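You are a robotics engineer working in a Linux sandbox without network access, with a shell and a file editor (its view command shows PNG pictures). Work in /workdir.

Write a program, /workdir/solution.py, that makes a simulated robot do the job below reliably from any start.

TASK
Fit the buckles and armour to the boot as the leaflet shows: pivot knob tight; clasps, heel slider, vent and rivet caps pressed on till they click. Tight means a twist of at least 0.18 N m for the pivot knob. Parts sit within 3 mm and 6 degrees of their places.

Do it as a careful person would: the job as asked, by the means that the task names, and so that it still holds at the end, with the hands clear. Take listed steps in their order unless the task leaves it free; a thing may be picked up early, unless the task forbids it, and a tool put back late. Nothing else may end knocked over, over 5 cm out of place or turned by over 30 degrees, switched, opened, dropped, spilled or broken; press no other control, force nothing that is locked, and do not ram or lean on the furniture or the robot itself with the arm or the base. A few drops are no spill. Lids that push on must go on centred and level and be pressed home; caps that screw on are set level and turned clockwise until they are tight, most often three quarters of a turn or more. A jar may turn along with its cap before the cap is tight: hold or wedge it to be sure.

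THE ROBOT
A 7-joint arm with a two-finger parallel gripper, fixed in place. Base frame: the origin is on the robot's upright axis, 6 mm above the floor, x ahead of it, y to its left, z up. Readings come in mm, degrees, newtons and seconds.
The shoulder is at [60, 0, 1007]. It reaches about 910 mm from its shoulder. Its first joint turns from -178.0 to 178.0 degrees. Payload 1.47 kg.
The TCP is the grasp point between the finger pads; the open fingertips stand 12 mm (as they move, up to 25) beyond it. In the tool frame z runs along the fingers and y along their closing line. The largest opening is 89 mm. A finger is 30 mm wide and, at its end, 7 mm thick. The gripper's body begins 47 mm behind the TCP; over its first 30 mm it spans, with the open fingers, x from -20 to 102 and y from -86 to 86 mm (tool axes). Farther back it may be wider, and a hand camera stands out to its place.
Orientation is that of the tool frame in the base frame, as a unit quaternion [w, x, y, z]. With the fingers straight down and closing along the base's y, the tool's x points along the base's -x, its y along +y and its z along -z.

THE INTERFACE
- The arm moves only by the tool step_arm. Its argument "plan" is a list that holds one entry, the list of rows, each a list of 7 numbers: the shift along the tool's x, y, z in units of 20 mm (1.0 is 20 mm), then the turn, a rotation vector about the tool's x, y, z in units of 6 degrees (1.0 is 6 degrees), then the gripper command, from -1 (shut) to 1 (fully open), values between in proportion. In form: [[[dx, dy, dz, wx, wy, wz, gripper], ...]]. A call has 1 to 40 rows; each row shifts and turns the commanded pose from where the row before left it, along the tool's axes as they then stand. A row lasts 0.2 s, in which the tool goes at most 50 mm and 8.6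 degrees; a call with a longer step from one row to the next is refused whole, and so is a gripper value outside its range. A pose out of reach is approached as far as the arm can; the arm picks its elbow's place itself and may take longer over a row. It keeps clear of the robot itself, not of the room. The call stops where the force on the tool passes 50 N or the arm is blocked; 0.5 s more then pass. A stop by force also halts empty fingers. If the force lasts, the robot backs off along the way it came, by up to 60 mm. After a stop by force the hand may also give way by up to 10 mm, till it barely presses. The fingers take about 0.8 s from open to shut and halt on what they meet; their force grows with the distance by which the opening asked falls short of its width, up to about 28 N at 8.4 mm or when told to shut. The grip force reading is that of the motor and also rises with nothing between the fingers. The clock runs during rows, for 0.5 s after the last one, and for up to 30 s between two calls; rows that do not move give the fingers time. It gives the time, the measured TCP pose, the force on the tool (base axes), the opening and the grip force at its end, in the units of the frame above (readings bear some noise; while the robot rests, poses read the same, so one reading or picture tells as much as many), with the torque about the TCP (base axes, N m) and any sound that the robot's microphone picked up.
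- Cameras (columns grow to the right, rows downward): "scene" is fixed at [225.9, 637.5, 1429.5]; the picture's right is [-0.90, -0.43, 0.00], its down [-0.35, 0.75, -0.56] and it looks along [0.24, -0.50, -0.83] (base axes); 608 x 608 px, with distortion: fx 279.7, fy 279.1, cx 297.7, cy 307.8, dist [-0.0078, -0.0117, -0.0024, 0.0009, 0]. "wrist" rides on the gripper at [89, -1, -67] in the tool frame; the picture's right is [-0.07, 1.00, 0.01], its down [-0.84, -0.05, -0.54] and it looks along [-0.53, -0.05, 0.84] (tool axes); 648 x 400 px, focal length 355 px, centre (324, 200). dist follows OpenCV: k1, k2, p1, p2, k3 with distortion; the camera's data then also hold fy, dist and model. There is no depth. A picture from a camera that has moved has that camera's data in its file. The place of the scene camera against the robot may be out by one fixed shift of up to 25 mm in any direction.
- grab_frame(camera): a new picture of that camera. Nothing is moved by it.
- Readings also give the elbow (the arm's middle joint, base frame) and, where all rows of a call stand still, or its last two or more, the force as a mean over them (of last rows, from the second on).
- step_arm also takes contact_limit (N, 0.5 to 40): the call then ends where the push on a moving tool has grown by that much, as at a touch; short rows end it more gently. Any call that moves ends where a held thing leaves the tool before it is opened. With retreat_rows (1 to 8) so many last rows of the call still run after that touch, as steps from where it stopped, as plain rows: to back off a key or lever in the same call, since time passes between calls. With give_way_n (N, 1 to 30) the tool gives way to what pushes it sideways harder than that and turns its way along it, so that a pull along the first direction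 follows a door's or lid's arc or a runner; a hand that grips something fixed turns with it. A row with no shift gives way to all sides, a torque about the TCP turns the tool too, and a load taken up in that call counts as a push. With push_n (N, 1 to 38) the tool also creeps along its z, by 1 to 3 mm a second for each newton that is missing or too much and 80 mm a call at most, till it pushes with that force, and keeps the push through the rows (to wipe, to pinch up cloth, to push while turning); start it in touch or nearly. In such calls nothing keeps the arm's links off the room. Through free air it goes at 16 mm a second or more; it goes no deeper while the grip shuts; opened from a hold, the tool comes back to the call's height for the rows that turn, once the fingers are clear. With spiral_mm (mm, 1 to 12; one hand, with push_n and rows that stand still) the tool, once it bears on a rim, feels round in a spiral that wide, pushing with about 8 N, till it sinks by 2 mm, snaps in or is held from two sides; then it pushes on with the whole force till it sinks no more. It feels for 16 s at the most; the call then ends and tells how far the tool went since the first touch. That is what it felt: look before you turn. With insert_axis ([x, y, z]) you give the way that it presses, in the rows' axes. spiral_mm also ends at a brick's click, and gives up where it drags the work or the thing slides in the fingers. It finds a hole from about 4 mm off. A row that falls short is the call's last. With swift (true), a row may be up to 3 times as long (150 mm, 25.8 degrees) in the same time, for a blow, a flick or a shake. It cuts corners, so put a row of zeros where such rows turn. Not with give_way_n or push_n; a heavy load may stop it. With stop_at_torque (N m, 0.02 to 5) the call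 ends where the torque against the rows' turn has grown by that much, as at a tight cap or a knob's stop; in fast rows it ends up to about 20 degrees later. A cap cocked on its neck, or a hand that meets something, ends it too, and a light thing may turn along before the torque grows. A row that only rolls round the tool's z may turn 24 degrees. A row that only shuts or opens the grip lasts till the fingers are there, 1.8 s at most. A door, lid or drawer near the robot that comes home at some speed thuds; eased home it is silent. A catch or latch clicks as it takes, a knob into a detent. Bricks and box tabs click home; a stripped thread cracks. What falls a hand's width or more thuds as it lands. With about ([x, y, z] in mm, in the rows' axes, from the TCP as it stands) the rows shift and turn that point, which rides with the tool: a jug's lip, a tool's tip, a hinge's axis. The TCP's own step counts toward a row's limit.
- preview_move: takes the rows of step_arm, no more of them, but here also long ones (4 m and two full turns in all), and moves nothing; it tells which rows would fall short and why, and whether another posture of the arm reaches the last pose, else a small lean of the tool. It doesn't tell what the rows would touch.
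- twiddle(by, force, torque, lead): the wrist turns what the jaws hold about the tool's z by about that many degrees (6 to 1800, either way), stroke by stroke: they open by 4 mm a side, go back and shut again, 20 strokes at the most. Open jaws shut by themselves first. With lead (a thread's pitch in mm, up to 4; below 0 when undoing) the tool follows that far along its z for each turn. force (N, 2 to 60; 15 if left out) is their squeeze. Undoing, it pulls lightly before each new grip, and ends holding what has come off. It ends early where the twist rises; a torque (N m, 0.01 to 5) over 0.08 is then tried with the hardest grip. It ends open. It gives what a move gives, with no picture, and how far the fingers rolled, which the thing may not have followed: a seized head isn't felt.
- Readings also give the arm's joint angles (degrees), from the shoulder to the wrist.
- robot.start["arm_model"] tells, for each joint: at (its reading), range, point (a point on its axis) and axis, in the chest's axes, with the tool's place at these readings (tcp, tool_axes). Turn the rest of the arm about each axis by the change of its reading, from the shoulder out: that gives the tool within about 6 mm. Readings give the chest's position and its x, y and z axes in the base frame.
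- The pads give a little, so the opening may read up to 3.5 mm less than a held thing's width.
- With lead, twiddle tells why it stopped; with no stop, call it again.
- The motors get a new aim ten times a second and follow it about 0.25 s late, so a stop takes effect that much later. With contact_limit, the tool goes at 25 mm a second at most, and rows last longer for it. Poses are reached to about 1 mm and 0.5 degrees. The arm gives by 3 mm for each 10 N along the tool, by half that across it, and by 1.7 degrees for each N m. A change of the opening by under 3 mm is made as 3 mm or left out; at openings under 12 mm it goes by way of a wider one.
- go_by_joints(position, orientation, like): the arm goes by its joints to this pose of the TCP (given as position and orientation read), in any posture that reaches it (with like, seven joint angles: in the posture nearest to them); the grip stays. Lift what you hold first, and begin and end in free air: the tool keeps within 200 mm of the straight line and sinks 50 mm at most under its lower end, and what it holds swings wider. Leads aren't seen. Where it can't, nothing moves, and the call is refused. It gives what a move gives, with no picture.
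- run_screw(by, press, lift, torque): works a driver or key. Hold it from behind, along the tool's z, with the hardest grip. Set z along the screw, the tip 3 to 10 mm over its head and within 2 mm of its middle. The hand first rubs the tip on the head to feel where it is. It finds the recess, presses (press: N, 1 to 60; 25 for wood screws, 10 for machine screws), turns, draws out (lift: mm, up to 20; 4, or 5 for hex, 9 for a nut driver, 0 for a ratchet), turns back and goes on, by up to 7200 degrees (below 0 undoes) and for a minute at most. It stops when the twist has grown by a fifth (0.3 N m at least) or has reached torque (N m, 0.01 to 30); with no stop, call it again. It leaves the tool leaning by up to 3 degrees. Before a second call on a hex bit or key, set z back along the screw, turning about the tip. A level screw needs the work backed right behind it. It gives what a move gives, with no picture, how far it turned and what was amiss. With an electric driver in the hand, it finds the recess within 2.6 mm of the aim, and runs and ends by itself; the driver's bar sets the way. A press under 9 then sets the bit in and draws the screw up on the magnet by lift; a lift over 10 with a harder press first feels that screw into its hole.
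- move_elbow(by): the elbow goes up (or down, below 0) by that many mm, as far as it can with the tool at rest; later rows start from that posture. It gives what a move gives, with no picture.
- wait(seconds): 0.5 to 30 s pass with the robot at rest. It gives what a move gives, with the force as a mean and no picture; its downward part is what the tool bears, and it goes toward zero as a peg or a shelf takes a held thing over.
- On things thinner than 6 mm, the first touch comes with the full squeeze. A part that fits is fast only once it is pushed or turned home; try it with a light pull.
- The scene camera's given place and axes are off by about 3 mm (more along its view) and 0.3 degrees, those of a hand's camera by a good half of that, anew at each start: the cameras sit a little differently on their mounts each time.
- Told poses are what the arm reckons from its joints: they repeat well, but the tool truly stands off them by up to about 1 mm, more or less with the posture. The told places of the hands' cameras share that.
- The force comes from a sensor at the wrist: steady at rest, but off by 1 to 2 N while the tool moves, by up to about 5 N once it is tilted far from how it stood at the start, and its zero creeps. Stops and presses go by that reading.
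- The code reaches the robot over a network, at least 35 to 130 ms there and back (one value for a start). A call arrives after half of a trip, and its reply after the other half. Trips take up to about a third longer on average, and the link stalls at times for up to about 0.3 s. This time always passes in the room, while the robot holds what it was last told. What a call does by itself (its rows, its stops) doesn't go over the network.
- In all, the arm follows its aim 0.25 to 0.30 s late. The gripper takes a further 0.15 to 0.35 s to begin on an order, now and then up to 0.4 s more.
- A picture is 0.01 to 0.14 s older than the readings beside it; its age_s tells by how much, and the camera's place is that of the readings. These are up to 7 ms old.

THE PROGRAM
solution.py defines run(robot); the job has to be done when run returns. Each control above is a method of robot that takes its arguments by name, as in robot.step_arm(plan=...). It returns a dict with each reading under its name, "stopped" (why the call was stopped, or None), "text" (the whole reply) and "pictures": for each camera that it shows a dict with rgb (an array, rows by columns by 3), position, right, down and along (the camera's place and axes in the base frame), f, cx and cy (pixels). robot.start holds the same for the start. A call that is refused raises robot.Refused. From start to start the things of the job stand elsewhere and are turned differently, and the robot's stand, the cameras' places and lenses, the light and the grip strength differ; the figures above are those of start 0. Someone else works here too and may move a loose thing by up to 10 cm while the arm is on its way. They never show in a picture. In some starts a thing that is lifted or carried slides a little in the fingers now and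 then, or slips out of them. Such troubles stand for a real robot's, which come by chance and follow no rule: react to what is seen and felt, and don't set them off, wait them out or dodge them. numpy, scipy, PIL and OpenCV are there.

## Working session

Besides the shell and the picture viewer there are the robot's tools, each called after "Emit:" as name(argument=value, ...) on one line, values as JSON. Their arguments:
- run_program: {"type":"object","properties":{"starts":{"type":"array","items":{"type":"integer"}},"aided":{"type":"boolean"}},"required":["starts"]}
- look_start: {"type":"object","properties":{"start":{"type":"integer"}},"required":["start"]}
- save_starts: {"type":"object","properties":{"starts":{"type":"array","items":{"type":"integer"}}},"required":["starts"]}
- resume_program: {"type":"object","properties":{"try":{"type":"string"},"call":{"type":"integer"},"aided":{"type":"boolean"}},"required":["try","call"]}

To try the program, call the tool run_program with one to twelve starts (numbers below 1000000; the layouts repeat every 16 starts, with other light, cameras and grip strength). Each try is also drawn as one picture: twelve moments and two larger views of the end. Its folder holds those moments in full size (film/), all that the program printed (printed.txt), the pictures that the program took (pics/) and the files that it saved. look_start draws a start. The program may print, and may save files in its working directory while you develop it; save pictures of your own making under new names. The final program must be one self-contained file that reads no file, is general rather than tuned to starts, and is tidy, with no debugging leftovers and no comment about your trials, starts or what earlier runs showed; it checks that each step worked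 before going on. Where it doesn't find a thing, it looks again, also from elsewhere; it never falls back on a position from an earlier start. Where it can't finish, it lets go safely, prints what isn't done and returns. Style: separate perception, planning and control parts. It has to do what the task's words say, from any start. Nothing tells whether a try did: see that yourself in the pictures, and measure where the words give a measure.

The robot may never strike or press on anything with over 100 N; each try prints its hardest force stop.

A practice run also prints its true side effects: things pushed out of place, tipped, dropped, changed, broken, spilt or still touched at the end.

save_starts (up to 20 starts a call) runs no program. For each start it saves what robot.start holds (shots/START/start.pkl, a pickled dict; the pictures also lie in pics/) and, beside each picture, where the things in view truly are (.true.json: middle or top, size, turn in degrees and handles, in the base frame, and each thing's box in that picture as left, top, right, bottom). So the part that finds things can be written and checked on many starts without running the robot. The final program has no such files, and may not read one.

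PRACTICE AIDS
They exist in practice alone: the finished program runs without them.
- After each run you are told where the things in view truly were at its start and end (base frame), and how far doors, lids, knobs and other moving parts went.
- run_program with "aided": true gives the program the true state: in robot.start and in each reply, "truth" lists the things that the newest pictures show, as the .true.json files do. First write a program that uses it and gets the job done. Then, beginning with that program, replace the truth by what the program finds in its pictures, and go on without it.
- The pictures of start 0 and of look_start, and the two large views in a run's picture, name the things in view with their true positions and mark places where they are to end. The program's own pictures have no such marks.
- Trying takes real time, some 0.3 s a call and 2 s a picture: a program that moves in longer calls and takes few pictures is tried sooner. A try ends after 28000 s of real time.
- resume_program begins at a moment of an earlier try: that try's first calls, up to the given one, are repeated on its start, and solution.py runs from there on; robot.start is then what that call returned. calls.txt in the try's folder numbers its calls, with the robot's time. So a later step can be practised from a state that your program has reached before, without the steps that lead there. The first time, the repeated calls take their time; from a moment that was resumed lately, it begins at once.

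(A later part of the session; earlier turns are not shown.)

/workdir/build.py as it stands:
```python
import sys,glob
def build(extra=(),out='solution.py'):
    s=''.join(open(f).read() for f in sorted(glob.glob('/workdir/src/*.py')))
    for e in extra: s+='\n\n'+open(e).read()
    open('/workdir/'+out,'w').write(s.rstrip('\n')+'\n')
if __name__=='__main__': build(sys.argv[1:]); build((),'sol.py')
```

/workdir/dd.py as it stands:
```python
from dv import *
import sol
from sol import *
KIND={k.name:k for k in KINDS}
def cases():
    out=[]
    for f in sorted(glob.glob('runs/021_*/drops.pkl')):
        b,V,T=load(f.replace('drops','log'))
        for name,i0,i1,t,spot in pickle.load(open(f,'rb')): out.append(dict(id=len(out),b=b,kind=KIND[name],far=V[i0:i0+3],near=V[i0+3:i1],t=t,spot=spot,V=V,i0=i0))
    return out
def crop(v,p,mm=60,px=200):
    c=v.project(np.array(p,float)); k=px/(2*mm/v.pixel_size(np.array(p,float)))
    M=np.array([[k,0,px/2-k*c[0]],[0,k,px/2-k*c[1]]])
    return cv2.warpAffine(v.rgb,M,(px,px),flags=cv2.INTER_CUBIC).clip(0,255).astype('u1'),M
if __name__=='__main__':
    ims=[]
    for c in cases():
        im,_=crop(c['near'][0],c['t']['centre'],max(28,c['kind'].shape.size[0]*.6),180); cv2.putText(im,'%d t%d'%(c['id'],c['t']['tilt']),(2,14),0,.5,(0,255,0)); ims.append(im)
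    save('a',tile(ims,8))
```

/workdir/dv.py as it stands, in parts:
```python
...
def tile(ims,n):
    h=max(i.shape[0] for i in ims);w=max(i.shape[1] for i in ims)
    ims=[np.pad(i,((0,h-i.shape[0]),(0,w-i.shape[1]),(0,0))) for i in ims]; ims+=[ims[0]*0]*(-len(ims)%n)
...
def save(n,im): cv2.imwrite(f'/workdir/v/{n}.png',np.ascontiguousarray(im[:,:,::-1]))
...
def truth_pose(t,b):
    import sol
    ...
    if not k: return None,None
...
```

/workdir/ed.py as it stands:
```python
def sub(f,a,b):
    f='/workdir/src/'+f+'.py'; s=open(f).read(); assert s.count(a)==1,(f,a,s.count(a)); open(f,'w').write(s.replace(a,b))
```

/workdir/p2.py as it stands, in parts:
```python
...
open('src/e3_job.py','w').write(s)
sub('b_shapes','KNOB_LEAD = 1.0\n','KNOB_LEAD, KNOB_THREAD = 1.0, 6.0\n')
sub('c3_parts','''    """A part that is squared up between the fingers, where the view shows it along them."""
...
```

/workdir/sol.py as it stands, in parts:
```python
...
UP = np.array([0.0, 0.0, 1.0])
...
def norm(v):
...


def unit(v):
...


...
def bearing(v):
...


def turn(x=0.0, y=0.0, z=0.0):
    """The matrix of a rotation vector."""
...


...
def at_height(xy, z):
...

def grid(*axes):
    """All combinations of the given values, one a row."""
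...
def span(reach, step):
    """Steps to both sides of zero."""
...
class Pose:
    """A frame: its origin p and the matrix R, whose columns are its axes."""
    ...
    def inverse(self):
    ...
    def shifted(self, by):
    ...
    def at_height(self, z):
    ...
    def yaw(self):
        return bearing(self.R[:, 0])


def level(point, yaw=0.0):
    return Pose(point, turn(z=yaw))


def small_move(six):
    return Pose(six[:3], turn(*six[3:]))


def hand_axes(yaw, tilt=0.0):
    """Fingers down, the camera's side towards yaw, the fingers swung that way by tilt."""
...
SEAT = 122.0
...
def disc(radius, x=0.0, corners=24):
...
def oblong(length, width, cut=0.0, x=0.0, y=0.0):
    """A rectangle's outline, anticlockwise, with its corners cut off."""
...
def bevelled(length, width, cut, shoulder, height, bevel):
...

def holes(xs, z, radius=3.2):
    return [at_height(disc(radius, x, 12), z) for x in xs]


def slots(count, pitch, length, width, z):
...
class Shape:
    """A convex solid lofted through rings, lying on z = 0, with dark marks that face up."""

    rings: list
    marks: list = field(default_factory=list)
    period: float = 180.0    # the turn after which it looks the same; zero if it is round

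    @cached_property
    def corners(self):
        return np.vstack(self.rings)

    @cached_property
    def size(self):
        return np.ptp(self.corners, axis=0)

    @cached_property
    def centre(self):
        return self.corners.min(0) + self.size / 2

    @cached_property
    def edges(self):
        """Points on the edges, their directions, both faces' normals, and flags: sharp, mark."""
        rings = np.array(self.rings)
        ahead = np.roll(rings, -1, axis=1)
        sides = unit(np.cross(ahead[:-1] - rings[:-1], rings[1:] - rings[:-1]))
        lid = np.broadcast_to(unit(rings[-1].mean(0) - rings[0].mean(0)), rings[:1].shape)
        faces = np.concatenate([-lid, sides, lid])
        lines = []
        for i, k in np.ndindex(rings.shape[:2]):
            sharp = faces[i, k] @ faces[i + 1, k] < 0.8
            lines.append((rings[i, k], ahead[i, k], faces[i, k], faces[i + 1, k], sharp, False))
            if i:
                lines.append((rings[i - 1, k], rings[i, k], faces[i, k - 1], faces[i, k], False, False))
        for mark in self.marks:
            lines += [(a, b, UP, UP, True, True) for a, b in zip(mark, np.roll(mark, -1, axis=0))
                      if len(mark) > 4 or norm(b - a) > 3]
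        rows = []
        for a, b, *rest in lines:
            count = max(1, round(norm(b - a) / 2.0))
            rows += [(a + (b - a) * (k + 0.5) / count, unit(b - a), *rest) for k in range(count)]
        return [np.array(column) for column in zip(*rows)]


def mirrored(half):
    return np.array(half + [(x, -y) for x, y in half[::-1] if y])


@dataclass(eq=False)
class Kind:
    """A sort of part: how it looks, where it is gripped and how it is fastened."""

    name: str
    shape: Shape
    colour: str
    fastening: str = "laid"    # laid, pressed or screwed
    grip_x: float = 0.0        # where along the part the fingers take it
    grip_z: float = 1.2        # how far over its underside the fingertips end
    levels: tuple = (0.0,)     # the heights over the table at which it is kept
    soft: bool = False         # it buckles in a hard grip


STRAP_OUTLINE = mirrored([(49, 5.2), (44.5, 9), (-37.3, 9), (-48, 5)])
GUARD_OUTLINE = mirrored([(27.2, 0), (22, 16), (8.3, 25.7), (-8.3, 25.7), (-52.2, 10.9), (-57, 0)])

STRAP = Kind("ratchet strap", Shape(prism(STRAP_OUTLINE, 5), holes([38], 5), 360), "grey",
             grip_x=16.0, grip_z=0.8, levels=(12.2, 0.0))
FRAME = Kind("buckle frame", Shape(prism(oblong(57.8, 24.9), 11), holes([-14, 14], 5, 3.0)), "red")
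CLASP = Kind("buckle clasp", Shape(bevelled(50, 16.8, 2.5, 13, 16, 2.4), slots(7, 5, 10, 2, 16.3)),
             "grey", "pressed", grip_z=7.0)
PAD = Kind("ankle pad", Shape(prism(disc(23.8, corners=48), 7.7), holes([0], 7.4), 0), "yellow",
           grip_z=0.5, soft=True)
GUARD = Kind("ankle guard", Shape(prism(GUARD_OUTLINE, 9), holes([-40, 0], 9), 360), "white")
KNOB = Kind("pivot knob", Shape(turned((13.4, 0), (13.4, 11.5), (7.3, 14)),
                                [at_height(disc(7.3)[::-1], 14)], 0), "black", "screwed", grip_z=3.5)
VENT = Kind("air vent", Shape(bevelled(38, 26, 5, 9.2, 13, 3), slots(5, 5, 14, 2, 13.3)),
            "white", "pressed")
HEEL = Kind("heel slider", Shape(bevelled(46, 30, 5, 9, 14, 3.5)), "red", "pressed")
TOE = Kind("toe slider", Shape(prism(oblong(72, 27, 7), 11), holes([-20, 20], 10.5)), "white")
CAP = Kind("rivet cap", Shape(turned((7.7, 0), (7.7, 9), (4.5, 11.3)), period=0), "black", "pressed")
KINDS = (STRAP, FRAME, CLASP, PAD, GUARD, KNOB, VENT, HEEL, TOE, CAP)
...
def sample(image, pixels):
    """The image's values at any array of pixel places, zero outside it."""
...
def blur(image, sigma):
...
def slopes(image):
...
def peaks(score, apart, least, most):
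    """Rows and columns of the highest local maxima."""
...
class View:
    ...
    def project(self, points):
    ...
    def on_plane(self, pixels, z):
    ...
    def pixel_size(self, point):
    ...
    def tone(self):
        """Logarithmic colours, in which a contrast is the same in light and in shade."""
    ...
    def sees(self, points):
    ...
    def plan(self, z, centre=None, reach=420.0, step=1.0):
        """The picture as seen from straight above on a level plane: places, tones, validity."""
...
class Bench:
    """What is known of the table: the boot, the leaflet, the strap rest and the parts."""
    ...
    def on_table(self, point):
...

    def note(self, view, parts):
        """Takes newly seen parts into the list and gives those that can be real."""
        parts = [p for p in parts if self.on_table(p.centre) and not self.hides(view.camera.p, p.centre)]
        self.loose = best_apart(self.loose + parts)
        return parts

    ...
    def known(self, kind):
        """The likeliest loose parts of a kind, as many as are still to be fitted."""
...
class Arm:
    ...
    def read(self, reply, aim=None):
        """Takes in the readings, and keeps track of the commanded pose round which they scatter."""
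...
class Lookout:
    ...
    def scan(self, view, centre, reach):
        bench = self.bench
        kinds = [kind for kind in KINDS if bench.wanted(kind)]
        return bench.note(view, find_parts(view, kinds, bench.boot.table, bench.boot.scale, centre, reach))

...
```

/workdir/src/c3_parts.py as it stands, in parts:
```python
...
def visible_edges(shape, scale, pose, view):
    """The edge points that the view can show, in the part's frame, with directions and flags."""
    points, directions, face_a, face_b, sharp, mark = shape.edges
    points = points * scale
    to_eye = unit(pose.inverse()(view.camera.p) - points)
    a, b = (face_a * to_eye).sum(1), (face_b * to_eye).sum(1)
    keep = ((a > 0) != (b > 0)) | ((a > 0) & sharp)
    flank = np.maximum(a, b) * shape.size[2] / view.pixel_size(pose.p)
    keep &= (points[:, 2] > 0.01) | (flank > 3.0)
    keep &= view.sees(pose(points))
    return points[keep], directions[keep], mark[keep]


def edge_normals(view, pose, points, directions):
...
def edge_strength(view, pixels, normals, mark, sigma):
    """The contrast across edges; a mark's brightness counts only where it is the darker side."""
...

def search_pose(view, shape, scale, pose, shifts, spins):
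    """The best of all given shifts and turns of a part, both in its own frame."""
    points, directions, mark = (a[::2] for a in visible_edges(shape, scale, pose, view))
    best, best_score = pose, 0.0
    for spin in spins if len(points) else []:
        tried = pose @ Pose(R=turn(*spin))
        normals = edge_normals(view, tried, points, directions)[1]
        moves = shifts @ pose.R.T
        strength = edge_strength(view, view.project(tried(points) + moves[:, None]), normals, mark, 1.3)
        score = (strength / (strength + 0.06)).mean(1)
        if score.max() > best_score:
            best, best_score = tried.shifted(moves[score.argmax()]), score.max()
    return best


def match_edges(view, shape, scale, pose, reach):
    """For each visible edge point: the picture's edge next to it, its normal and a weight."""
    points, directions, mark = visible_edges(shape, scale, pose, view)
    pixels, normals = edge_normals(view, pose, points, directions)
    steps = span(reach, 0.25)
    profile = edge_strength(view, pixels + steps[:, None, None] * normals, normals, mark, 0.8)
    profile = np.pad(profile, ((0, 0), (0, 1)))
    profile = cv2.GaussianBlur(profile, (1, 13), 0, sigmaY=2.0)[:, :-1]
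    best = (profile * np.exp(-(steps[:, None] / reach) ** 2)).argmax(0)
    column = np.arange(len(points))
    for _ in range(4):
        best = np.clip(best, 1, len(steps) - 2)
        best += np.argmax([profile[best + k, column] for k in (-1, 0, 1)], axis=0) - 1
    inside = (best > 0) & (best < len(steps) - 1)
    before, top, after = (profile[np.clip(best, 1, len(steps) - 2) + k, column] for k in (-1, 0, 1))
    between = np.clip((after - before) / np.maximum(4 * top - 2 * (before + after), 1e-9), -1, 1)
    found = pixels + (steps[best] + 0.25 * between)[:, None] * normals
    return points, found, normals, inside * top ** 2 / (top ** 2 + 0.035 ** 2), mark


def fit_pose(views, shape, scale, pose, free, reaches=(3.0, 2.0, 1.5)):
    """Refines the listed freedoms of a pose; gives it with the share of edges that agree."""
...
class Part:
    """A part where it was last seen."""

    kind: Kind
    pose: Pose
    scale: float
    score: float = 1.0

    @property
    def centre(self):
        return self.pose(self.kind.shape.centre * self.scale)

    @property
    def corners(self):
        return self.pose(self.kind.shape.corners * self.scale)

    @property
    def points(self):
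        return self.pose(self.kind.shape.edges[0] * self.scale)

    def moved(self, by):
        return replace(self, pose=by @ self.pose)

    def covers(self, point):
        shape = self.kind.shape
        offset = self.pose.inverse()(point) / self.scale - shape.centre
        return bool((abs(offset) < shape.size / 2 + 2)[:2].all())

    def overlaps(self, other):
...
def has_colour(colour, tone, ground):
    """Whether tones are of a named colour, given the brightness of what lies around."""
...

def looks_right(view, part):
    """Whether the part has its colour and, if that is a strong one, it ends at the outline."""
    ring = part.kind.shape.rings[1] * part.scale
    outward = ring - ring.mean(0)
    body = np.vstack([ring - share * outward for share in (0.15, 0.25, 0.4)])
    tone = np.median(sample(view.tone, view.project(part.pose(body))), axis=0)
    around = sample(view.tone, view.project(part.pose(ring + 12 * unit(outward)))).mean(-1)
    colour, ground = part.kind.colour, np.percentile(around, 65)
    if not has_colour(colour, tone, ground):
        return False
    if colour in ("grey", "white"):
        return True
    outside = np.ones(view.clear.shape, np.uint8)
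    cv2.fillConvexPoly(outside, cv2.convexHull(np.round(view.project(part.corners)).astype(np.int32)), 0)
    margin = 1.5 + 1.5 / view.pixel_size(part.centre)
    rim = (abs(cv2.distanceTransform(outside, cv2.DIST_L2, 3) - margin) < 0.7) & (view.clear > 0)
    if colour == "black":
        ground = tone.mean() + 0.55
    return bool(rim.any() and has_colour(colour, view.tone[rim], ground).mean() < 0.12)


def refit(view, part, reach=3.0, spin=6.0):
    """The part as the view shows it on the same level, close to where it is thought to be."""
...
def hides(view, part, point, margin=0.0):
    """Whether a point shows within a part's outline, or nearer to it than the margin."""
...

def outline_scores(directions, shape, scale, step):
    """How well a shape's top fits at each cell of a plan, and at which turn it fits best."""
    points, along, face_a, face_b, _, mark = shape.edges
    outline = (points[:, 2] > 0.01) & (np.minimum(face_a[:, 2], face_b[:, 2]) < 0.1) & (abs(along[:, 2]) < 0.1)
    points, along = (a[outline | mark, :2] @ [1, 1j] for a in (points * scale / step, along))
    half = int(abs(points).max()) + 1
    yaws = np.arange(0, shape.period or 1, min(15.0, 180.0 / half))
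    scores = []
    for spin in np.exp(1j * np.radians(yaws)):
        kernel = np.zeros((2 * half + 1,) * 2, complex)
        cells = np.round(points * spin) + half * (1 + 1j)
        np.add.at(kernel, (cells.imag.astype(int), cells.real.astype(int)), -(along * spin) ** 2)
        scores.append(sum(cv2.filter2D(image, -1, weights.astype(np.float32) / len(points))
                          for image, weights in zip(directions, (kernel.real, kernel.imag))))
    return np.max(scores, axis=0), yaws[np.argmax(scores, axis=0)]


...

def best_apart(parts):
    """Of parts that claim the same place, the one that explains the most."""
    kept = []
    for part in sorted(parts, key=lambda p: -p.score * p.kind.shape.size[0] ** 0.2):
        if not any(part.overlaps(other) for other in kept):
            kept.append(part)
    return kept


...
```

View /workdir/v/a.png

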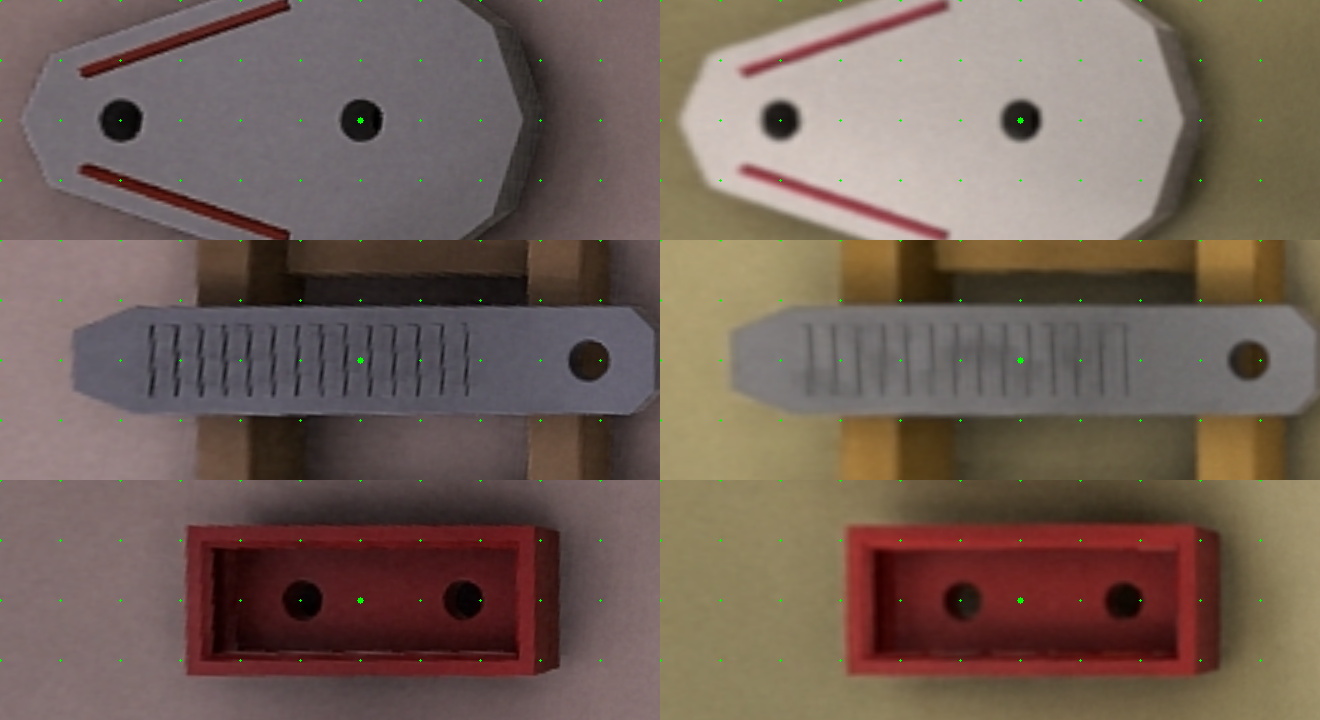

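```bash
cd /workdir && cat > p4.py <<'EOF'
from ed import sub
sub('b_shapes','''def holes(xs, z, radius=3.2):
    return [at_height(disc(radius, x, 12), z) for x in xs]
''','''def holes(xs, top=None, radius=3.2):
    """Holes in the underside, which may go through to a top face."""
    rims = [disc(radius, x, 12) for x in xs]
    return [at_height(rim[::-1], 0) for rim in rims] + [at_height(rim, top) for rim in rims if top]
''')
sub('b_shapes','with dark marks that face up."""','with dark marks on top and below."""')
sub('b_shapes','''            lines += [(a, b, UP, UP, True, True) for''','''            facing = UP if mark[0, 2] else -UP
            lines += [(a, b, facing, facing, True, True) for''')
sub('b_shapes','''    @cached_property
    def edges(self):''','''    @cached_property
    def plain(self):
        return Shape(self.rings, period=self.period)

    @property
    def attitudes(self):
        """The ways in which it can lie, upright first."""
        on_side = [turn(x=90), turn(x=-90)] if self.period else []
        return [turn(), turn(x=180), turn(y=90)] + on_side[:int(self.period // 180)]

    @cached_property
    def edges(self):''')
sub('b_shapes','''(-57, 0)])
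''','''(-57, 0)])
GUARD_STRIPES = [level([-29.1, 13.6 * side, 9.2], -18.2 * side)(at_height(oblong(36, 2), 0)) for side in (1, -1)]
''')
sub('b_shapes','holes([-40, 0], 9), 360)','holes([-40, 0], 9) + GUARD_STRIPES, 360)')
sub('b_shapes','[at_height(disc(7.3)[::-1], 14)], 0)','[at_height(disc(7.3)[::-1], 14)] + holes([0]), 0)')
sub('b_shapes','slots(5, 5, 14, 2, 13.3))','slots(5, 5, 14, 2, 13.3) + holes([-9, 9]))')
sub('b_shapes','Shape(bevelled(46, 30, 5, 9, 14, 3.5))','Shape(bevelled(46, 30, 5, 9, 14, 3.5), holes([-12, 12]))')
sub('b_shapes','(4.5, 11.3)), period=0)','(4.5, 11.3)), holes([0]), 0)')
s=open('src/c3_parts.py').read()
i,j=s.index('def outline_scores'),s.index('def best_apart')
s=s[:i]+'''class Overhead:
    """A view of things on one level, redrawn as if from straight above."""

    STEP = 1.5

    def __init__(self, view, floor, centre, reach):
        self.view = view
        self.places, self.tone, self.valid = view.plan(floor + 12, centre, reach, self.STEP)
        gx, gy = slopes(blur(self.tone, 0.6))
        doubled = ((gx + 1j * gy) ** 2).mean(-1)
        doubled *= cv2.erode(self.valid.astype(np.uint8), np.ones((5, 5), np.uint8)) / (abs(doubled) + 0.04 ** 2)
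        self.edge_directions = [blur(image.astype(np.float32), 0.6) for image in (doubled.real, doubled.imag)]
        self.ground = cv2.medianBlur((self.tone.mean(-1) * 40).astype(np.uint8), 41) / 40.0

    def outline_scores(self, points, along, period):
        """How well an outline fits at each cell, and at which turn it fits best."""
        points, along = (a[:, :2] @ [1, 1j] for a in (points / self.STEP, along))
        half = int(abs(points).max()) + 1
        yaws = np.arange(0, period or 1, min(15.0, 180.0 / half))
        scores = []
        for spin in np.exp(1j * np.radians(yaws)):
            kernel = np.zeros((2 * half + 1,) * 2, complex)
            cells = np.round(points * spin) + half * (1 + 1j)
            np.add.at(kernel, (cells.imag.astype(int), cells.real.astype(int)), -(along * spin) ** 2)
            scores.append(sum(cv2.filter2D(image, -1, weights.astype(np.float32) / (abs(along) ** 2).sum())
                              for image, weights in zip(self.edge_directions, (kernel.real, kernel.imag))))
        return np.max(scores, axis=0), yaws[np.argmax(scores, axis=0)]

    def guesses(self, kind, scale, attitude, floors, most):
        """Rough poses in which a part may lie in that attitude on one of the floors."""
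        shape = kind.shape
        tinted = (has_colour(kind.colour, self.tone, self.ground) & self.valid).astype(np.float32)
        tinted = blur(tinted, 0.3 * abs(attitude @ shape.size)[:2].min() / self.STEP) > 0.25
        if not tinted.any():
            return
        points, along, face_a, face_b = (a @ attitude.T for a in shape.edges[:4])
        outline = (face_a[:, 2] > 0.1) != (face_b[:, 2] > 0.1)
        shown = outline | (shape.edges[5] & (face_a[:, 2] > 0.1))
        period = shape.period if abs(attitude[2, 2]) > 0.5 else 360
        score, yaw = self.outline_scores(points[shown] * scale, along[shown], period)
        bottom, rim = points[:, 2].min() * scale, points[outline, 2].mean() * scale
        for cell in zip(*peaks(score * tinted, 2, 0.25, most)):
            for flip, floor in product((0, 180) if period == 360 else (0,), floors):
                spot = self.view.on_plane(self.view.project(self.places[cell]), floor + rim - bottom)
                middle = level(spot - rim * UP, yaw[cell])(attitude @ shape.centre * scale)
                yield Pose(middle, turn(z=yaw[cell] + flip) @ attitude) @ Pose(-shape.centre * scale)


def find_parts(view, kinds, boot, centre, reach):
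    """All parts of the given kinds that the view shows lying upright where they are kept."""
    overhead, found = Overhead(view, boot.table, centre, reach), []
    for kind in kinds:
        floors = boot.table + boot.scale * np.array(kind.levels)
        for pose in overhead.guesses(kind, boot.scale, turn(), floors, 14):
            part = refit(view, Part(kind, pose, boot.scale), reach=4.5)
            if part.score > 0.35 and view.sees(part.corners).mean() > 0.8 and looks_right(view, part):
                found.append(part)
    return best_apart(found)


def refit_freely(views, part, depth=16.0):
    """The part in any height and lean that the views agree on; the first view shows it as given."""
    shape, R = part.kind.shape, part.pose.R
    shifts = span(depth, 2.0)[:, None] * unit(part.centre - views[0].camera.p) @ R
    spins = grid(span(24, 12), span(24, 12), [0]) @ R
    pose = search_pose(views, shape, part.scale, part.pose, shifts, spins)
    free = [0, 1, 2, 3, 4, 5] if shape.period else [0, 1, 2, 3, 4]
    pose, score = fit_pose(views, shape, part.scale, pose, free, (4.0, 3.0, 2.0, 1.5))
    return replace(part, pose=pose, score=score)


'''+s[j:]
i,j=s.index('def search_pose'),s.index('def match_edges')
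s=s[:i]+'''def search_pose(views, shape, scale, pose, shifts, spins):
    """The best of all given shifts of a part and turns about its middle, both in its own axes."""
    edges = [[a[::2] for a in visible_edges(shape, scale, pose, view)] for view in views]
    moves, middle = shifts @ pose.R.T, shape.centre * scale
    best, best_score = pose, 0.0
    for spin in spins:
        tried, score = pose @ Pose(middle, turn(*spin)) @ Pose(-middle), np.zeros(len(moves))
        for view, (points, directions, mark) in zip(views, edges):
            normals = edge_normals(view, tried, points, directions)[1]
            strength = edge_strength(view, view.project(tried(points) + moves[:, None]), normals, mark, 1.3)
            score += (strength / (strength + 0.06)).sum(1)
        if score.max() > best_score:
            best, best_score = tried.shifted(moves[score.argmax()]), score.max()
    return best


'''+s[j:]
s=s.replace('search_pose(view, ','search_pose([view], ')
open('src/c3_parts.py','w').write(s)
sub('e2_look','find_parts(view, kinds, bench.boot.table, bench.boot.scale, centre, reach)','find_parts(view, kinds, bench.boot, centre, reach)')
EOF
python3 p4.py; python3 build.py; cat > t21.py <<'EOF'
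from dd import *
import time,sys
def tilt(p): return np.degrees(np.arccos(np.clip(p.pose.R[2,2],-1,1)))
def shares(views,p):
    A=[];M=[]
    for v in views:
        pts,found,n,w,m=match_edges(v,p.kind.shape,p.scale,p.pose,1.5)
        miss=((v.project(p.pose(pts))-found)*n).sum(1); A+=list(w*np.exp(-(miss/1.2)**2)); M+=list(m)
    A,M=np.array(A),np.array(M,bool)
    return A[~M].mean() if len(A) else 0,(A[M].mean() if M.any() else -1),M.sum()
def ribs(v,p):
    top=5.0 if p.pose.R[2,2]>0 else 0
    xs=np.arange(-36,19,.25); g=grid(xs,span(4,1),[top]); pr=sample(v.tone,v.project(p.pose(g*p.scale))).mean(-1).reshape(len(xs),-1).mean(1)
    pr=(pr-np.polyval(np.polyfit(xs,pr,3),xs))*np.hanning(len(xs))
    return int(1000*4*abs((pr*np.exp(2j*np.pi*xs/4.03)).mean()))
if __name__=='__main__':
  for c in cases():
    b,k,t=c['b'],c['kind'],c['t']; B=Bench(b); ctr=np.array(t['centre']); t0=time.time()
    views=[v for v in c['near'] if not B.hides(v.camera.p,ctr)]
    floor=b.table+(SEAT*b.scale if ctr[2]>b.table+80 else 0); res=[]
    for att in k.shape.attitudes:
        P=[refit_freely(views[i:]+views[:i],Part(k,g,b.scale)) for i,v in enumerate(views) for g in Overhead(v,floor,ctr,70).guesses(k,b.scale,att,[floor],2)]
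        P=[p for p in P if norm(p.centre-ctr)<15]
        if P: res.append(max(P,key=lambda p:p.score))
    print(c['id'],k.name.split()[1] if 'slider' not in k.name else k.name[:4],'t%d'%t['tilt'],len(views),'%.0fs'%(time.time()-t0),' | '.join('t%d d%d o%.2f m%.2f'%(tilt(p),norm(p.centre-ctr),*shares(views,p)[:2]) for p in res).replace('m-1.00','').replace('0.','.'),[ribs(v,res[0]) for v in views] if k is STRAP and res else '')
EOF
python3 t21.py
```

```text
0 strap t0 3 3s t8 d0 o.64 m.84 | t172 d0 o.62 m.81 | t95 d11 o.51 m.33 | t86 d11 o.45 m.00 [9, 12, 35]
1 strap t9 3 3s t6 d1 o.73 m.85 | t173 d1 o.68 m.86 [4, 11, 56]
2 frame t24 3 2s t23 d0 o.63 m.50 | t164 d2 o.43 m.34 | t91 d9 o.19 m.11 | t88 d13 o.50 m.57 
3 frame t0 3 2s t16 d1 o.48 m.66 | t149 d4 o.43 m.54 | t58 d13 o.38 m.31 
4 clasp t180 3 2s t15 d1 o.43 m.00 | t166 d4 o.44  | t116 d14 o.21  | t99 d2 o.33  
5 pad t90 3 1s t37 d11 o.27 m.25 | t146 d11 o.23 m.15 | t89 d2 o.81 m.55 
6 guard t28 3 4s t27 d1 o.80 m.22 | t152 d1 o.81 m.59 | t91 d14 o.13 m.22 
7 knob t2 3 1s t3 d0 o.70 m.83 | t163 d7 o.18 m.02 
8 vent t180 3 2s t1 d2 o.54 m.06 | t176 d1 o.76 m.53 | t110 d13 o.26 m.21 | t117 d2 o.31 m.22 
9 toe  t0 3 2s t0 d1 o.84 m.78 | t179 d1 o.76 m.74 
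10 cap t0 3 1s t1 d0 o.80  | t178 d1 o.83 m.01 | t62 d1 o.58  
11 strap t0 3 3s t3 d1 o.67 m.92 | t175 d1 o.61 m.92 | t97 d12 o.44 m.68 | t97 d12 o.46 m.47 [23, 8, 10]
12 strap t31 3 3s t28 d1 o.81 m.87 | t175 d2 o.57 m.18 | t100 d12 o.31 m.48 [31, 9, 21]
13 strap t90 3 3s t44 d8 o.31 m.20 | t138 d10 o.36 m.13 | t97 d13 o.44 m.02 | t109 d3 o.49 m.73 [3, 6, 16]
14 frame t24 3 2s t21 d0 o.74 m.72 | t169 d5 o.44 m.49 | t92 d13 o.43 m.46 
15 frame t20 3 2s t18 d1 o.82 m.72 | t177 d4 o.75 m.38 | t91 d13 o.48 m.42 
16 clasp t90 3 2s  
17 clasp t167 3 2s t15 d2 o.35 m.00 | t167 d2 o.46  | t93 d12 o.33 m.65 | t92 d2 o.37 m.07 
18 guard t180 3 4s t1 d1 o.88 m.26 | t179 d1 o.75 m.87 
19 strap t180 3 4s t4 d0 o.77 m.39 | t174 d0 o.69 m.40 | t101 d11 o.36 m.74 | t101 d12 o.37 m.78 [0, 1, 0]
20 strap t166 3 3s t13 d0 o.90 m.70 | t166 d1 o.80 m.70 | t107 d13 o.41 m.07 | t108 d13 o.40 m.00 [0, 1, 0]
21 strap t171 3 3s t8 d1 o.82 m.54 | t171 d1 o.68 m.52 | t97 d13 o.41 m.79 | t97 d14 o.40 m.78 [1, 0, 0]
22 frame t0 3 2s t0 d2 o.76 m.75 | t177 d1 o.77 m.36 | t85 d11 o.25 m.52 
23 clasp t0 3 2s t3 d1 o.29 m.96 | t156 d6 o.48  | t100 d8 o.25 m.27 | t116 d2 o.41  
24 clasp t0 3 2s t1 d0 o.44 m.65 | t177 d2 o.64  | t99 d10 o.25  | t98 d1 o.40  
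25 pad t168 3 1s t19 d0 o.63 m.55 | t161 d0 o.59 m.55 | t86 d11 o.37 m.47 
26 guard t27 3 5s t21 d2 o.22 m.14 | t156 d1 o.32 m.34 
27 knob t10 3 1s t6 d0 o.50 m.76 | t167 d8 o.32 m.01 | t90 d7 o.23 m.19 
28 vent t0 3 2s  
29 toe  t0 3 2s t1 d0 o.90 m.81 | t179 d0 o.80 m.78 
30 strap t132 3 3s t16 d3 o.40 m.60 | t172 d9 o.49 m.34 | t132 d0 o.74 m.85 | t117 d11 o.28 m.28 [2, 0, 0]
31 strap t180 3 3s t2 d1 o.66 m.57 | t175 d1 o.60 m.56 [4, 3, 8]
32 strap t0 3 3s t15 d0 o.66 m.72 | t166 d0 o.63 m.72 | t120 d11 o.32 m.15 | t111 d9 o.36  [20, 53, 4]
33 frame t0 3 2s t1 d0 o.88 m.82 | t173 d2 o.69 m.53 | t40 d2 o.59 m.63 
34 frame t161 3 2s t18 d0 o.90 m.14 | t161 d0 o.90 m.47 | t94 d10 o.31 m.16 
35 frame t20 3 2s t18 d0 o.84 m.49 | t162 d10 o.34 m.41 | t114 d5 o.21 m.07 | t79 d6 o.32 m.26 
36 clasp t90 3 2s t168 d4 o.47  | t106 d3 o.45  
37 knob t154 3 1s t45 d4 o.24 m.25 | t139 d11 o.28 m.04 
```

```bash
cd /workdir && sed -i 's/9.2\], -18.2 \* side/9.2], 18.2 * side/' src/b_shapes.py && python3 build.py && cat > t22.py <<'EOF'
from dd import *
C=cases(); ims=[]
for i in (4,17,23,24,36,37):
    c=C[i]
    for v in c['near']: ims.append(crop(v,c['t']['centre'],31,230)[0])
save('a',tile(ims,6))
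EOF
python3 t22.py; cat t16.py
```

```text
from dv import *
from sol import *
from t6 import draw
from t14 import H
import sys
M={STRAP:([49,5,44,9,-37,-48,5,5,38,3.4],lambda p:Shape(prism(mirrored([(p[0],p[1]),(p[2],p[3]),(p[4],p[3]),(p[5],p[6])]),p[7]),holes([38],p[7],p[9]),360)),
FRAME:([58,25,11,53,19.5,4,3.2],lambda p:Shape(prism(oblong(*p[:2]),p[2]),[at_height(oblong(*p[3:5]),p[2]),*holes([-14,14],p[5],p[6])])),
CLASP:([50,17,2.5,13,16,2.4,5,10,1.7],lambda p:Shape(bevelled(*p[:6]),slots(7,*p[6:9],p[4]+.2))),
PAD:([23.8,8,7.4,3.3],lambda p:Shape(prism(disc(p[0],0,48),p[1]),holes([0],p[2],p[3]),0)),
GUARD:([27,21.8,15.9,8.3,25.7,-8.5,-52.5,10.5,-56.8,8,3.4],lambda p:Shape(prism(mirrored([(p[0],0),(p[1],p[2]),(p[3],p[4]),(p[5],p[4]),(p[6],p[7]),(p[8],0)]),p[9]),holes([-40,0],p[9],p[10]),360)),
KNOB:([13.5,11.7,7.1,14],lambda p:Shape(turned((p[0],0),(p[0],p[1]),(p[2],p[3])),[at_height(disc(p[2])[::-1],p[3])],0)),
VENT:([38,26,5,9.5,12.3,3,5,14,2],lambda p:Shape(bevelled(*p[:6]),slots(5,*p[6:9],p[4]+.2))),
HEEL:([46,30,5,9.3,13.7,3.5],lambda p:Shape(bevelled(*p[:6]))),
TOE:([72,27,7,11,10.5,3.4],lambda p:Shape(prism(oblong(*p[:3]),p[3]),holes([-20,20],p[4],p[5]))),
CAP:([7.8,9,4.5,11.3],lambda p:Shape(turned((p[0],0),(p[0],p[1]),(p[2],p[3])),[],0))}
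def lsq(k,I,free_z=0.3):
    p0,mk=M[k]; p0=np.array(p0,float)+1e-3; p=p0.copy(); z0=[i[2].p[2] for i in I]
    for reach in (4,3,3,2,2,2):
        sh=mk(p); shs=[mk(p+1e-5*e) for e in np.eye(len(p))]; A=[];B=[];W=[]
        for n,(V,s,P) in enumerate(I):
            for v in V:
                pts,found,nor,w,mark=match_edges(v,sh,s,P,reach)
                if not len(pts): continue
                idx=cKDTree(sh.edges[0]*s).query(pts)[1]
                r=lambda Q,q:((v.project(Q(q))-found)*nor).sum(1); r0=r(P,pts)
                J=np.zeros((len(pts),len(p)+4*len(I)))
                for j,h in enumerate(shs): J[:,j]=(r(P,h.edges[0][idx]*s)-r0)/1e-5
                for j,a in enumerate((0,1,2,5)): J[:,len(p)+4*n+j]=(r(P@small_move(np.eye(6)[a]*.01),pts)-r0)/.01
                A.append(J);B.append(r0);W.append(w)
        A=np.vstack(A);B=np.concatenate(B);W=np.concatenate(W); x=np.zeros(A.shape[1])
        pr=np.r_[[1.]*len(p),[.01,.01,3/free_z**2,.1]*len(I)]; off=np.r_[p-p0,np.ravel([[0,0,i[2].p[2]-z,0] for i,z in zip(I,z0)])]
        for soft in (reach,reach/2,reach/3):
            t=W/(1+((B+A@x)/soft)**2); x=-np.linalg.solve(A.T@(A*t[:,None])+np.diag(pr),A.T@(t*B)+pr*off)
        p=p+x[:len(p)]
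        for i,d in zip(I,x[len(p):].reshape(-1,4)): i[2]=i[2]@small_move([*d[:3],0,0,d[3]])
    print(k.name,len(I),p0,'->',p,'dz %.2f'%np.mean([i[2].p[2]-z for i,z in zip(I,z0)]),'score',*['%.2f'%np.mean([fit_pose([v],h,s,P,[0,1,5])[1] for V,s,P in I for v in V]) for h in (k.shape,mk(p))]); return mk(p)
if __name__=='__main__':
  I={k:[] for k in M}
  for path in sum((glob.glob(f'runs/{a}*/log.pkl') for a in sys.argv[1:]),[]):
    b,V,T=load(path)
    for i,v in enumerate(V):
        if v.tag.startswith(('take','approach')) and V[i-1].tag.startswith('look_at'):
            aim=v.tool([0,0,65]); c=[t for t in v.log['truth'] if norm(t['centre']-aim)<28]
            if not c: continue
            t=min(c,key=lambda t:norm(t['centre']-aim)); k,P=truth_pose(t,b)
            if not k or t['tilt']>2: continue
            q=max((refit(V[i-1],Part(k,P@level(k.shape.centre*FLAT*b.scale*(f>0)*2,f),b.scale)) for f in (0,180)),key=lambda q:q.score)
            I[k].append([[V[i-1],v],b.scale,q.pose])
  ims=[]
  for k in M:
    sh=lsq(k,I[k]); ims+=[draw(I[k][j][0][1],sh,*I[k][j][1:],380) for j in (0,-1)]
  save('a',tile(ims,5))
```

View /workdir/v/a.png

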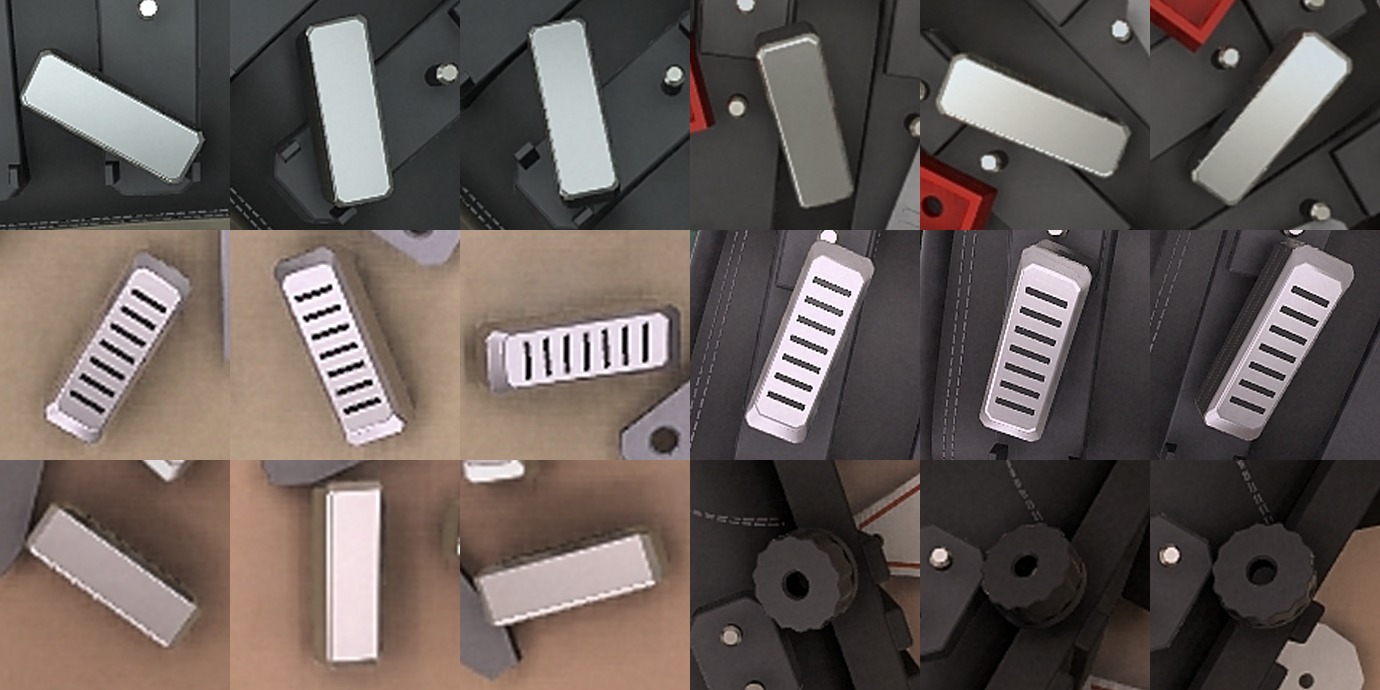

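```bash
cd /workdir && cat > p5.py <<'EOF'
from ed import sub
sub('b_shapes','''zero if it is round
''','''zero if it is round
    shiny: bool = False      # only the face that is turned up stands out
''')
sub('b_shapes','''        return Shape(self.rings, period=self.period)
''','''        return replace(self, marks=[])
''')
sub('b_shapes','''    @property
    def attitudes(self):
        """The ways in which it can lie, upright first."""
        on_side = [turn(x=90), turn(x=-90)] if self.period else []
        return [turn(), turn(x=180), turn(y=90)] + on_side[:int(self.period // 180)]

''','')
sub('b_shapes','''        return [np.array(column) for column in zip(*rows)]
''','''        return [np.array(column) for column in zip(*rows)]

    def from_above(self, up):
        """Which edge points make its outline, and which its marks, with that side up."""
        _, _, face_a, face_b, _, mark = self.edges
        return (face_a @ up > 0.1) != (face_b @ up > 0.1), mark & (face_a @ up > 0.1)
''')
sub('b_shapes','''    soft: bool = False         # it buckles in a hard grip
''','''    soft: bool = False         # it buckles in a hard grip
    reversible: bool = False   # both faces are alike

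    @property
    def attitudes(self):
        """The ways in which it can lie."""
        on_side = [turn(x=90), turn(x=-90)][:int(self.shape.period // 180)]
        on_end = [turn(y=90)] if self.shape.size[0] < 60 else []
        return [turn()] + ([] if self.reversible else [turn(x=180)]) + on_side + on_end
''')
sub('b_shapes','soft=True)','soft=True, reversible=True)')
sub('b_shapes','holes([-20, 20], 10.5)), "white")','holes([-20, 20], 10.5)), "white",\n           reversible=True)')
sub('b_shapes','''CLASP = Kind("buckle clasp", Shape(bevelled(50, 16.8, 2.5, 13, 16, 2.4), slots(7, 5, 10, 2, 16.3)),
             "grey", "pressed", grip_z=7.0)''','''CLASP = Kind("buckle clasp", Shape(CLASP_RINGS, slots(7, 5, 10, 2, 16.3), shiny=True), "grey",
             "pressed", grip_z=7.0)''')
sub('b_shapes','''GUARD_STRIPES =''','''CLASP_RINGS = [at_height(oblong(50 - 2 * inset, 16.8 - 2 * inset, 2.8 - inset / 2), z)
               for inset, z in ((0.5, 0), (0, 0.6), (0, 12.6), (2.5, 16))]
GUARD_STRIPES =''')
sub('a_head','''        return bearing(self.R[:, 0])
''','''        return bearing(self.R[:, 0])

    @property
    def tilt(self):
        return float(np.degrees(np.arccos(np.clip(self.R[2, 2], -1, 1))))

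    @property
    def upper_side(self):
        """Of its own six axis directions, the one that points most nearly up."""
        axis = abs(self.R[2]).argmax()
        return np.eye(3)[axis] * np.sign(self.R[2, axis])
''')
sub('c3_parts','''    keep = ((a > 0) != (b > 0)) | ((a > 0) & sharp)
    flank = np.maximum(a, b) * shape.size[2] / view.pixel_size(pose.p)
    keep &= (points[:, 2] > 0.01) | (flank > 3.0)
    keep &= view.sees(pose(points))
''','''    up = pose.upper_side
    if shape.shiny:
        keep = np.maximum(face_a @ up, face_b @ up) > 0.99
    else:
        flank = np.maximum(a, b) * abs(shape.size @ up) / view.pixel_size(pose.p)
        keep = ((a > 0) != (b > 0)) | ((a > 0) & sharp)
        keep &= (points @ up > (points @ up).min() + 0.01) | (flank > 3.0)
    keep = np.where(mark, a > 0.4, keep) & view.sees(pose(points))
''')
sub('c3_parts','''    score: float = 1.0

    @property
    def centre''','''    score: float = 1.0
    astray: bool = False    # it doesn't lie upright where such parts are kept

    @property
    def centre''')
sub('c3_parts','''        shape = self.kind.shape
        offset = self.pose.inverse()(point) / self.scale - shape.centre
        return bool((abs(offset) < shape.size / 2 + 2)[:2].all())
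''','''        frame, size = self.box
        return bool((abs((point - self.centre) @ frame.R) < size / 2 + 2)[:2].all())
''')
sub('c3_parts','''    def moved(self, by):''','''    @cached_property
    def box(self):
        """A level frame under the part, x along its length, and its size in that frame."""
        shape = self.kind.shape
        if not self.astray:
            return self.pose, shape.size * self.scale
        upright = abs(self.pose.upper_side).argmax()
        axes = [axis for axis in range(3) if axis != upright] + [upright]
        size = shape.size[axes] * self.scale
        length = self.pose.R[:, axes[0]] if shape.period or upright == 2 else np.cross(self.pose.R[:, 2], UP)
        return level(self.centre - size[2] / 2 * UP, bearing(length)), size

    def moved(self, by):''')
sub('c3_parts','''def looks_right(view, part):
    """Whether the part has its colour and, if that is a strong one, it ends at the outline."""
    ring = part.kind.shape.rings[1] * part.scale
''','''def looks_right(view, part, on_boot=False):
    """Whether the part has its colour and, if that stands out, it ends at the outline."""
    shape = part.kind.shape
    ring = shape.edges[0][shape.from_above(part.pose.upper_side)[0]] * part.scale
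''')
sub('c3_parts','''np.percentile(around, 65)
''','''np.percentile(around, 65) + 0.6 * on_boot
''')
sub('c3_parts','''    if colour in ("grey", "white"):''','''    if colour in ("grey", "white") or on_boot:''')
sub('c3_parts','''        points, along, face_a, face_b = (a @ attitude.T for a in shape.edges[:4])
        outline = (face_a[:, 2] > 0.1) != (face_b[:, 2] > 0.1)
        shown = outline | (shape.edges[5] & (face_a[:, 2] > 0.1))
        period = shape.period if abs(attitude[2, 2]) > 0.5 else 360
        score, yaw = self.outline_scores(points[shown] * scale, along[shown], period)
''','''        points, along = (a @ attitude.T for a in shape.edges[:2])
        outline, marks = shape.from_above(attitude[2])
        period = shape.period if abs(attitude[2, 2]) > 0.5 else 360
        score, yaw = self.outline_scores(points[outline | marks] * scale, along[outline | marks], period)
''')
s=open('src/c3_parts.py').read()
i,j=s.index('def refit_freely'),s.index('def best_apart')
s=s[:i]+'''def refit_freely(views, part, depth=18.0):
    """The part at any height and lean that the views agree on; the first shows it about as given."""
    shape, pose = part.kind.shape, part.pose
    ray = unit(part.centre - views[0].camera.p)
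    for shifts, spins in ((span(depth, 2)[:, None] * ray, grid(span(24, 12), span(24, 12), [0])),
                          (grid(*[span(4, 2)] * 3), grid(span(8, 8), span(8, 8), span(4, 4)))):
        pose = search_pose(views, shape, part.scale, pose, shifts @ pose.R, spins @ pose.R)
    free = [0, 1, 2, 3, 4, 5] if shape.period else [0, 1, 2, 3, 4]
    pose, score = fit_pose(views, shape, part.scale, pose, free)
    return replace(part, pose=pose, score=score)


def is_ribbed(views, strap):
    """Whether a strap shows the fine ribs of its upper side."""
    xs = np.arange(-36, 19, 0.25)
    face = strap.pose(grid(xs, span(4, 1), [2.5 + 2.5 * strap.pose.upper_side[2]]) * strap.scale)
    wave = np.hanning(len(xs)) * np.exp(2j * np.pi * xs / RIB_PITCH)
    profiles = [sample(view.tone, view.project(face)).reshape(len(xs), -1).mean(1) for view in views]
    return max(abs(((profile - profile.mean()) * wave).mean()) for profile in profiles) > 0.0013


def evidence(views, part):
    """How much speaks for a part's pose; a blank face says less than a marked one."""
    up = part.pose.upper_side
    if part.kind is STRAP and up[2] and is_ribbed(views, part) != (up[2] > 0):
        return part.score / 2
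    return part.score if part.kind.shape.from_above(up)[1].any() else np.sqrt(0.3 * part.score)


def find_strays(views, kind, bench, centre, reach, expected=None):
    """Parts of a kind that lie anyhow on the table or the boot and aren't known yet, best first."""
    boot, found = bench.boot, []
    for first, floor in product(views, (boot.table, boot.table + SEAT * boot.scale)):
        overhead = Overhead(first, floor, centre, reach + 0.7 * kind.shape.size[0])
        for attitude in kind.attitudes:
            for pose in overhead.guesses(kind, boot.scale, attitude, [floor], 2 + int(reach / 40)):
                part = Part(kind, pose, boot.scale, astray=True)
                showing = [view for view in views if view.sees(part.centre)
                           and not bench.hides(view.camera.p, part.centre)]
                if first in showing and len(showing) > 1 and looks_right(first, part, floor > boot.table, 0.5):
                    part = refit_freely(sorted(showing, key=lambda view: view is not first), part)
                    foreseen = expected is not None and part.pose.R[:, 2] @ expected.pose.R[:, 2] > 0.8
                    part.score = evidence(showing, part) + 0.03 * foreseen
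                    if part.score > 0.35 and bench.is_new(part) and looks_right(first, part, floor > boot.table):
                        found.append(part)
    return best_apart(found)


'''+s[j:]
s=s.replace('def looks_right(view, part, on_boot=False):','def looks_right(view, part, on_boot=False, spill=0.12):').replace('ground).mean() < 0.12)','ground).mean() < spill)')
open('src/c3_parts.py','w').write(s)
sub('b_shapes','''STRAP_OUTLINE = ''','''RIB_PITCH = 4.03
STRAP_OUTLINE = ''')
sub('d_plan','''    def note(self, view, parts):''','''    def is_new(self, part):
        """Whether a stray can be where it seems, and isn't a part or a boss that is known."""
        blank = not part.kind.shape.from_above(part.pose.upper_side)[1].any()
        others = self.fitted + [other for kind in KINDS for other in self.known(kind) if other.score > 0.45]
        if any(norm(other.centre - part.centre) < (25 if blank and other.overlaps(part) else 5) for other in others):
            return False
        on_pin = norm(self.boot.pins - part.centre).min() < 16 and any(map(part.covers, self.boot.pins))
        return self.on_table(part.centre) and part.corners[:, 2].min() > self.boot.table - 6 and not (
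            on_pin and part.kind is CAP and not self.fitted[-1].covers(part.centre))

    def note(self, view, parts):''')
EOF
python3 p5.py; python3 build.py; cat > t23.py <<'EOF'
from dd import *
import time,sys
from multiprocessing import Pool
cv2.setNumThreads(1)
C=cases()
def bench_of(c):
    b,t=c['b'],c['t']; B=Bench(b); T={}
    for v in c['far']+c['near']:
        for u in v.log['truth']:
            if u['name'] in KIND and norm(np.array(u['centre'])-t['centre'])>3: T[tuple(u['centre'])]=u
    for u in T.values():
        k,p=truth_pose(u,b); q=Part(k,p,b.scale); B.fitted.append(q.moved(Pose(u['centre']-q.centre)))
    return B
def job(i):
    c=C[i]; b,k,t=c['b'],c['kind'],c['t']; B=bench_of(c); ctr=np.array(t['centre']); t0=time.time()
    F=find_strays(c['far'],k,B,c['spot'],200); t1=time.time(); N=find_strays(c['near'],k,B,ctr,40)
    f=lambda P:' '.join('[%.2f t%d d%d%s]'%(p.score,p.pose.tilt,norm(p.centre-ctr),'B' if p.centre[2]>b.table+80 else '') for p in P[:3]).replace('0.','.')
    return '%d %s t%d %.0f+%.0fs far %s near %s'%(i,k.name[-5:] if 'slider' not in k.name else k.name[:4],t['tilt'],t1-t0,time.time()-t1,f(F),f(N))
if __name__=='__main__':
    with Pool(2) as p:
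        for r in p.imap(job,[int(a) for a in sys.argv[1:]] or range(len(C))): print(r,flush=True)
EOF
OMP_NUM_THREADS=1 python3 t23.py
```

```text
0 strap t0 28+12s far [.80 t5 d1] [.72 t3 d182] near [.74 t7 d0]
1 strap t9 26+11s far [.86 t9 d0] near [.79 t6 d1] [.39 t81 d72]
2 frame t24 18+6s far [.64 t14 d1B] near [.57 t23 d0B]
3 frame t0 8+5s far [.44 t28 d140B] near [.56 t16 d1]
4 clasp t180 11+3s far [.54 t10 d192] [.53 t15 d206] [.48 t173 d1B] near [.45 t169 d2B] [.35 t176 d43B]
5 e pad t90 0+3s far  near [.50 t89 d2]
6 guard t28 17+8s far [.80 t27 d1B] near [.83 t26 d1B]
7  knob t2 7+2s far [.46 t12 d2B] near [.77 t3 d0B]
8  vent t180 6+5s far [.73 t179 d0] near [.64 t176 d1]
9 toe  t0 5+2s far [.80 t0 d1] near [.82 t0 d1]
10 t cap t0 6+3s far [.46 t2 d1] near [.49 t1 d0]
11 strap t0 20+11s far [.41 t95 d135] [.39 t93 d117] near [.79 t3 d1]
12 strap t31 23+8s far [.82 t28 d0B] [.38 t109 d186] near [.84 t28 d1B]
13 strap t90 20+12s far [.39 t42 d2] near [.48 t90 d0]
14 frame t24 15+6s far [.57 t19 d1B] near [.74 t21 d0B]
15 frame t20 19+5s far [.82 t17 d1B] near [.77 t18 d1B]
16 clasp t90 13+5s far [.42 t89 d173] [.42 t87 d70] [.40 t94 d68] near [.42 t163 d4] [.37 t94 d34] [.37 t105 d145B]
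17 clasp t167 11+4s far [.51 t167 d0B] [.40 t134 d42B] [.36 t167 d147B] near [.50 t167 d0B] [.36 t153 d39B]
18 guard t180 15+14s far [.82 t179 d1] near [.82 t179 d1]
19 strap t180 91+12s far [.71 t2 d1] near [.55 t177 d0] [.35 t92 d119]
Still running in the background as job /tmp/bash_jobs.1000/ce0f4791f8ce (pid 5068).
```

```bash
tail -n +21 /tmp/bash_jobs.1000/ce0f4791f8ce/stdout; free -m; ps aux --sort=-rss | head -5 | cut -c1-150; kill -- -$(cat /tmp/bash_jobs.1000/ce0f4791f8ce/pid)
```

```text
               total        used        free      shared  buff/cache   available
Mem:            3984        3297         757          13         107         687
Swap:              0           0           0
USER       PID %CPU %MEM    VSZ   RSS TTY      STAT START   TIME COMMAND
root         1  0.3  0.3  66180 14068 ?        S<Ll 07:42   0:49 /process_api --firecracker-init --addr 0.0.0.0:2024 --max-ws-buffer-size 32768 --bloc
```

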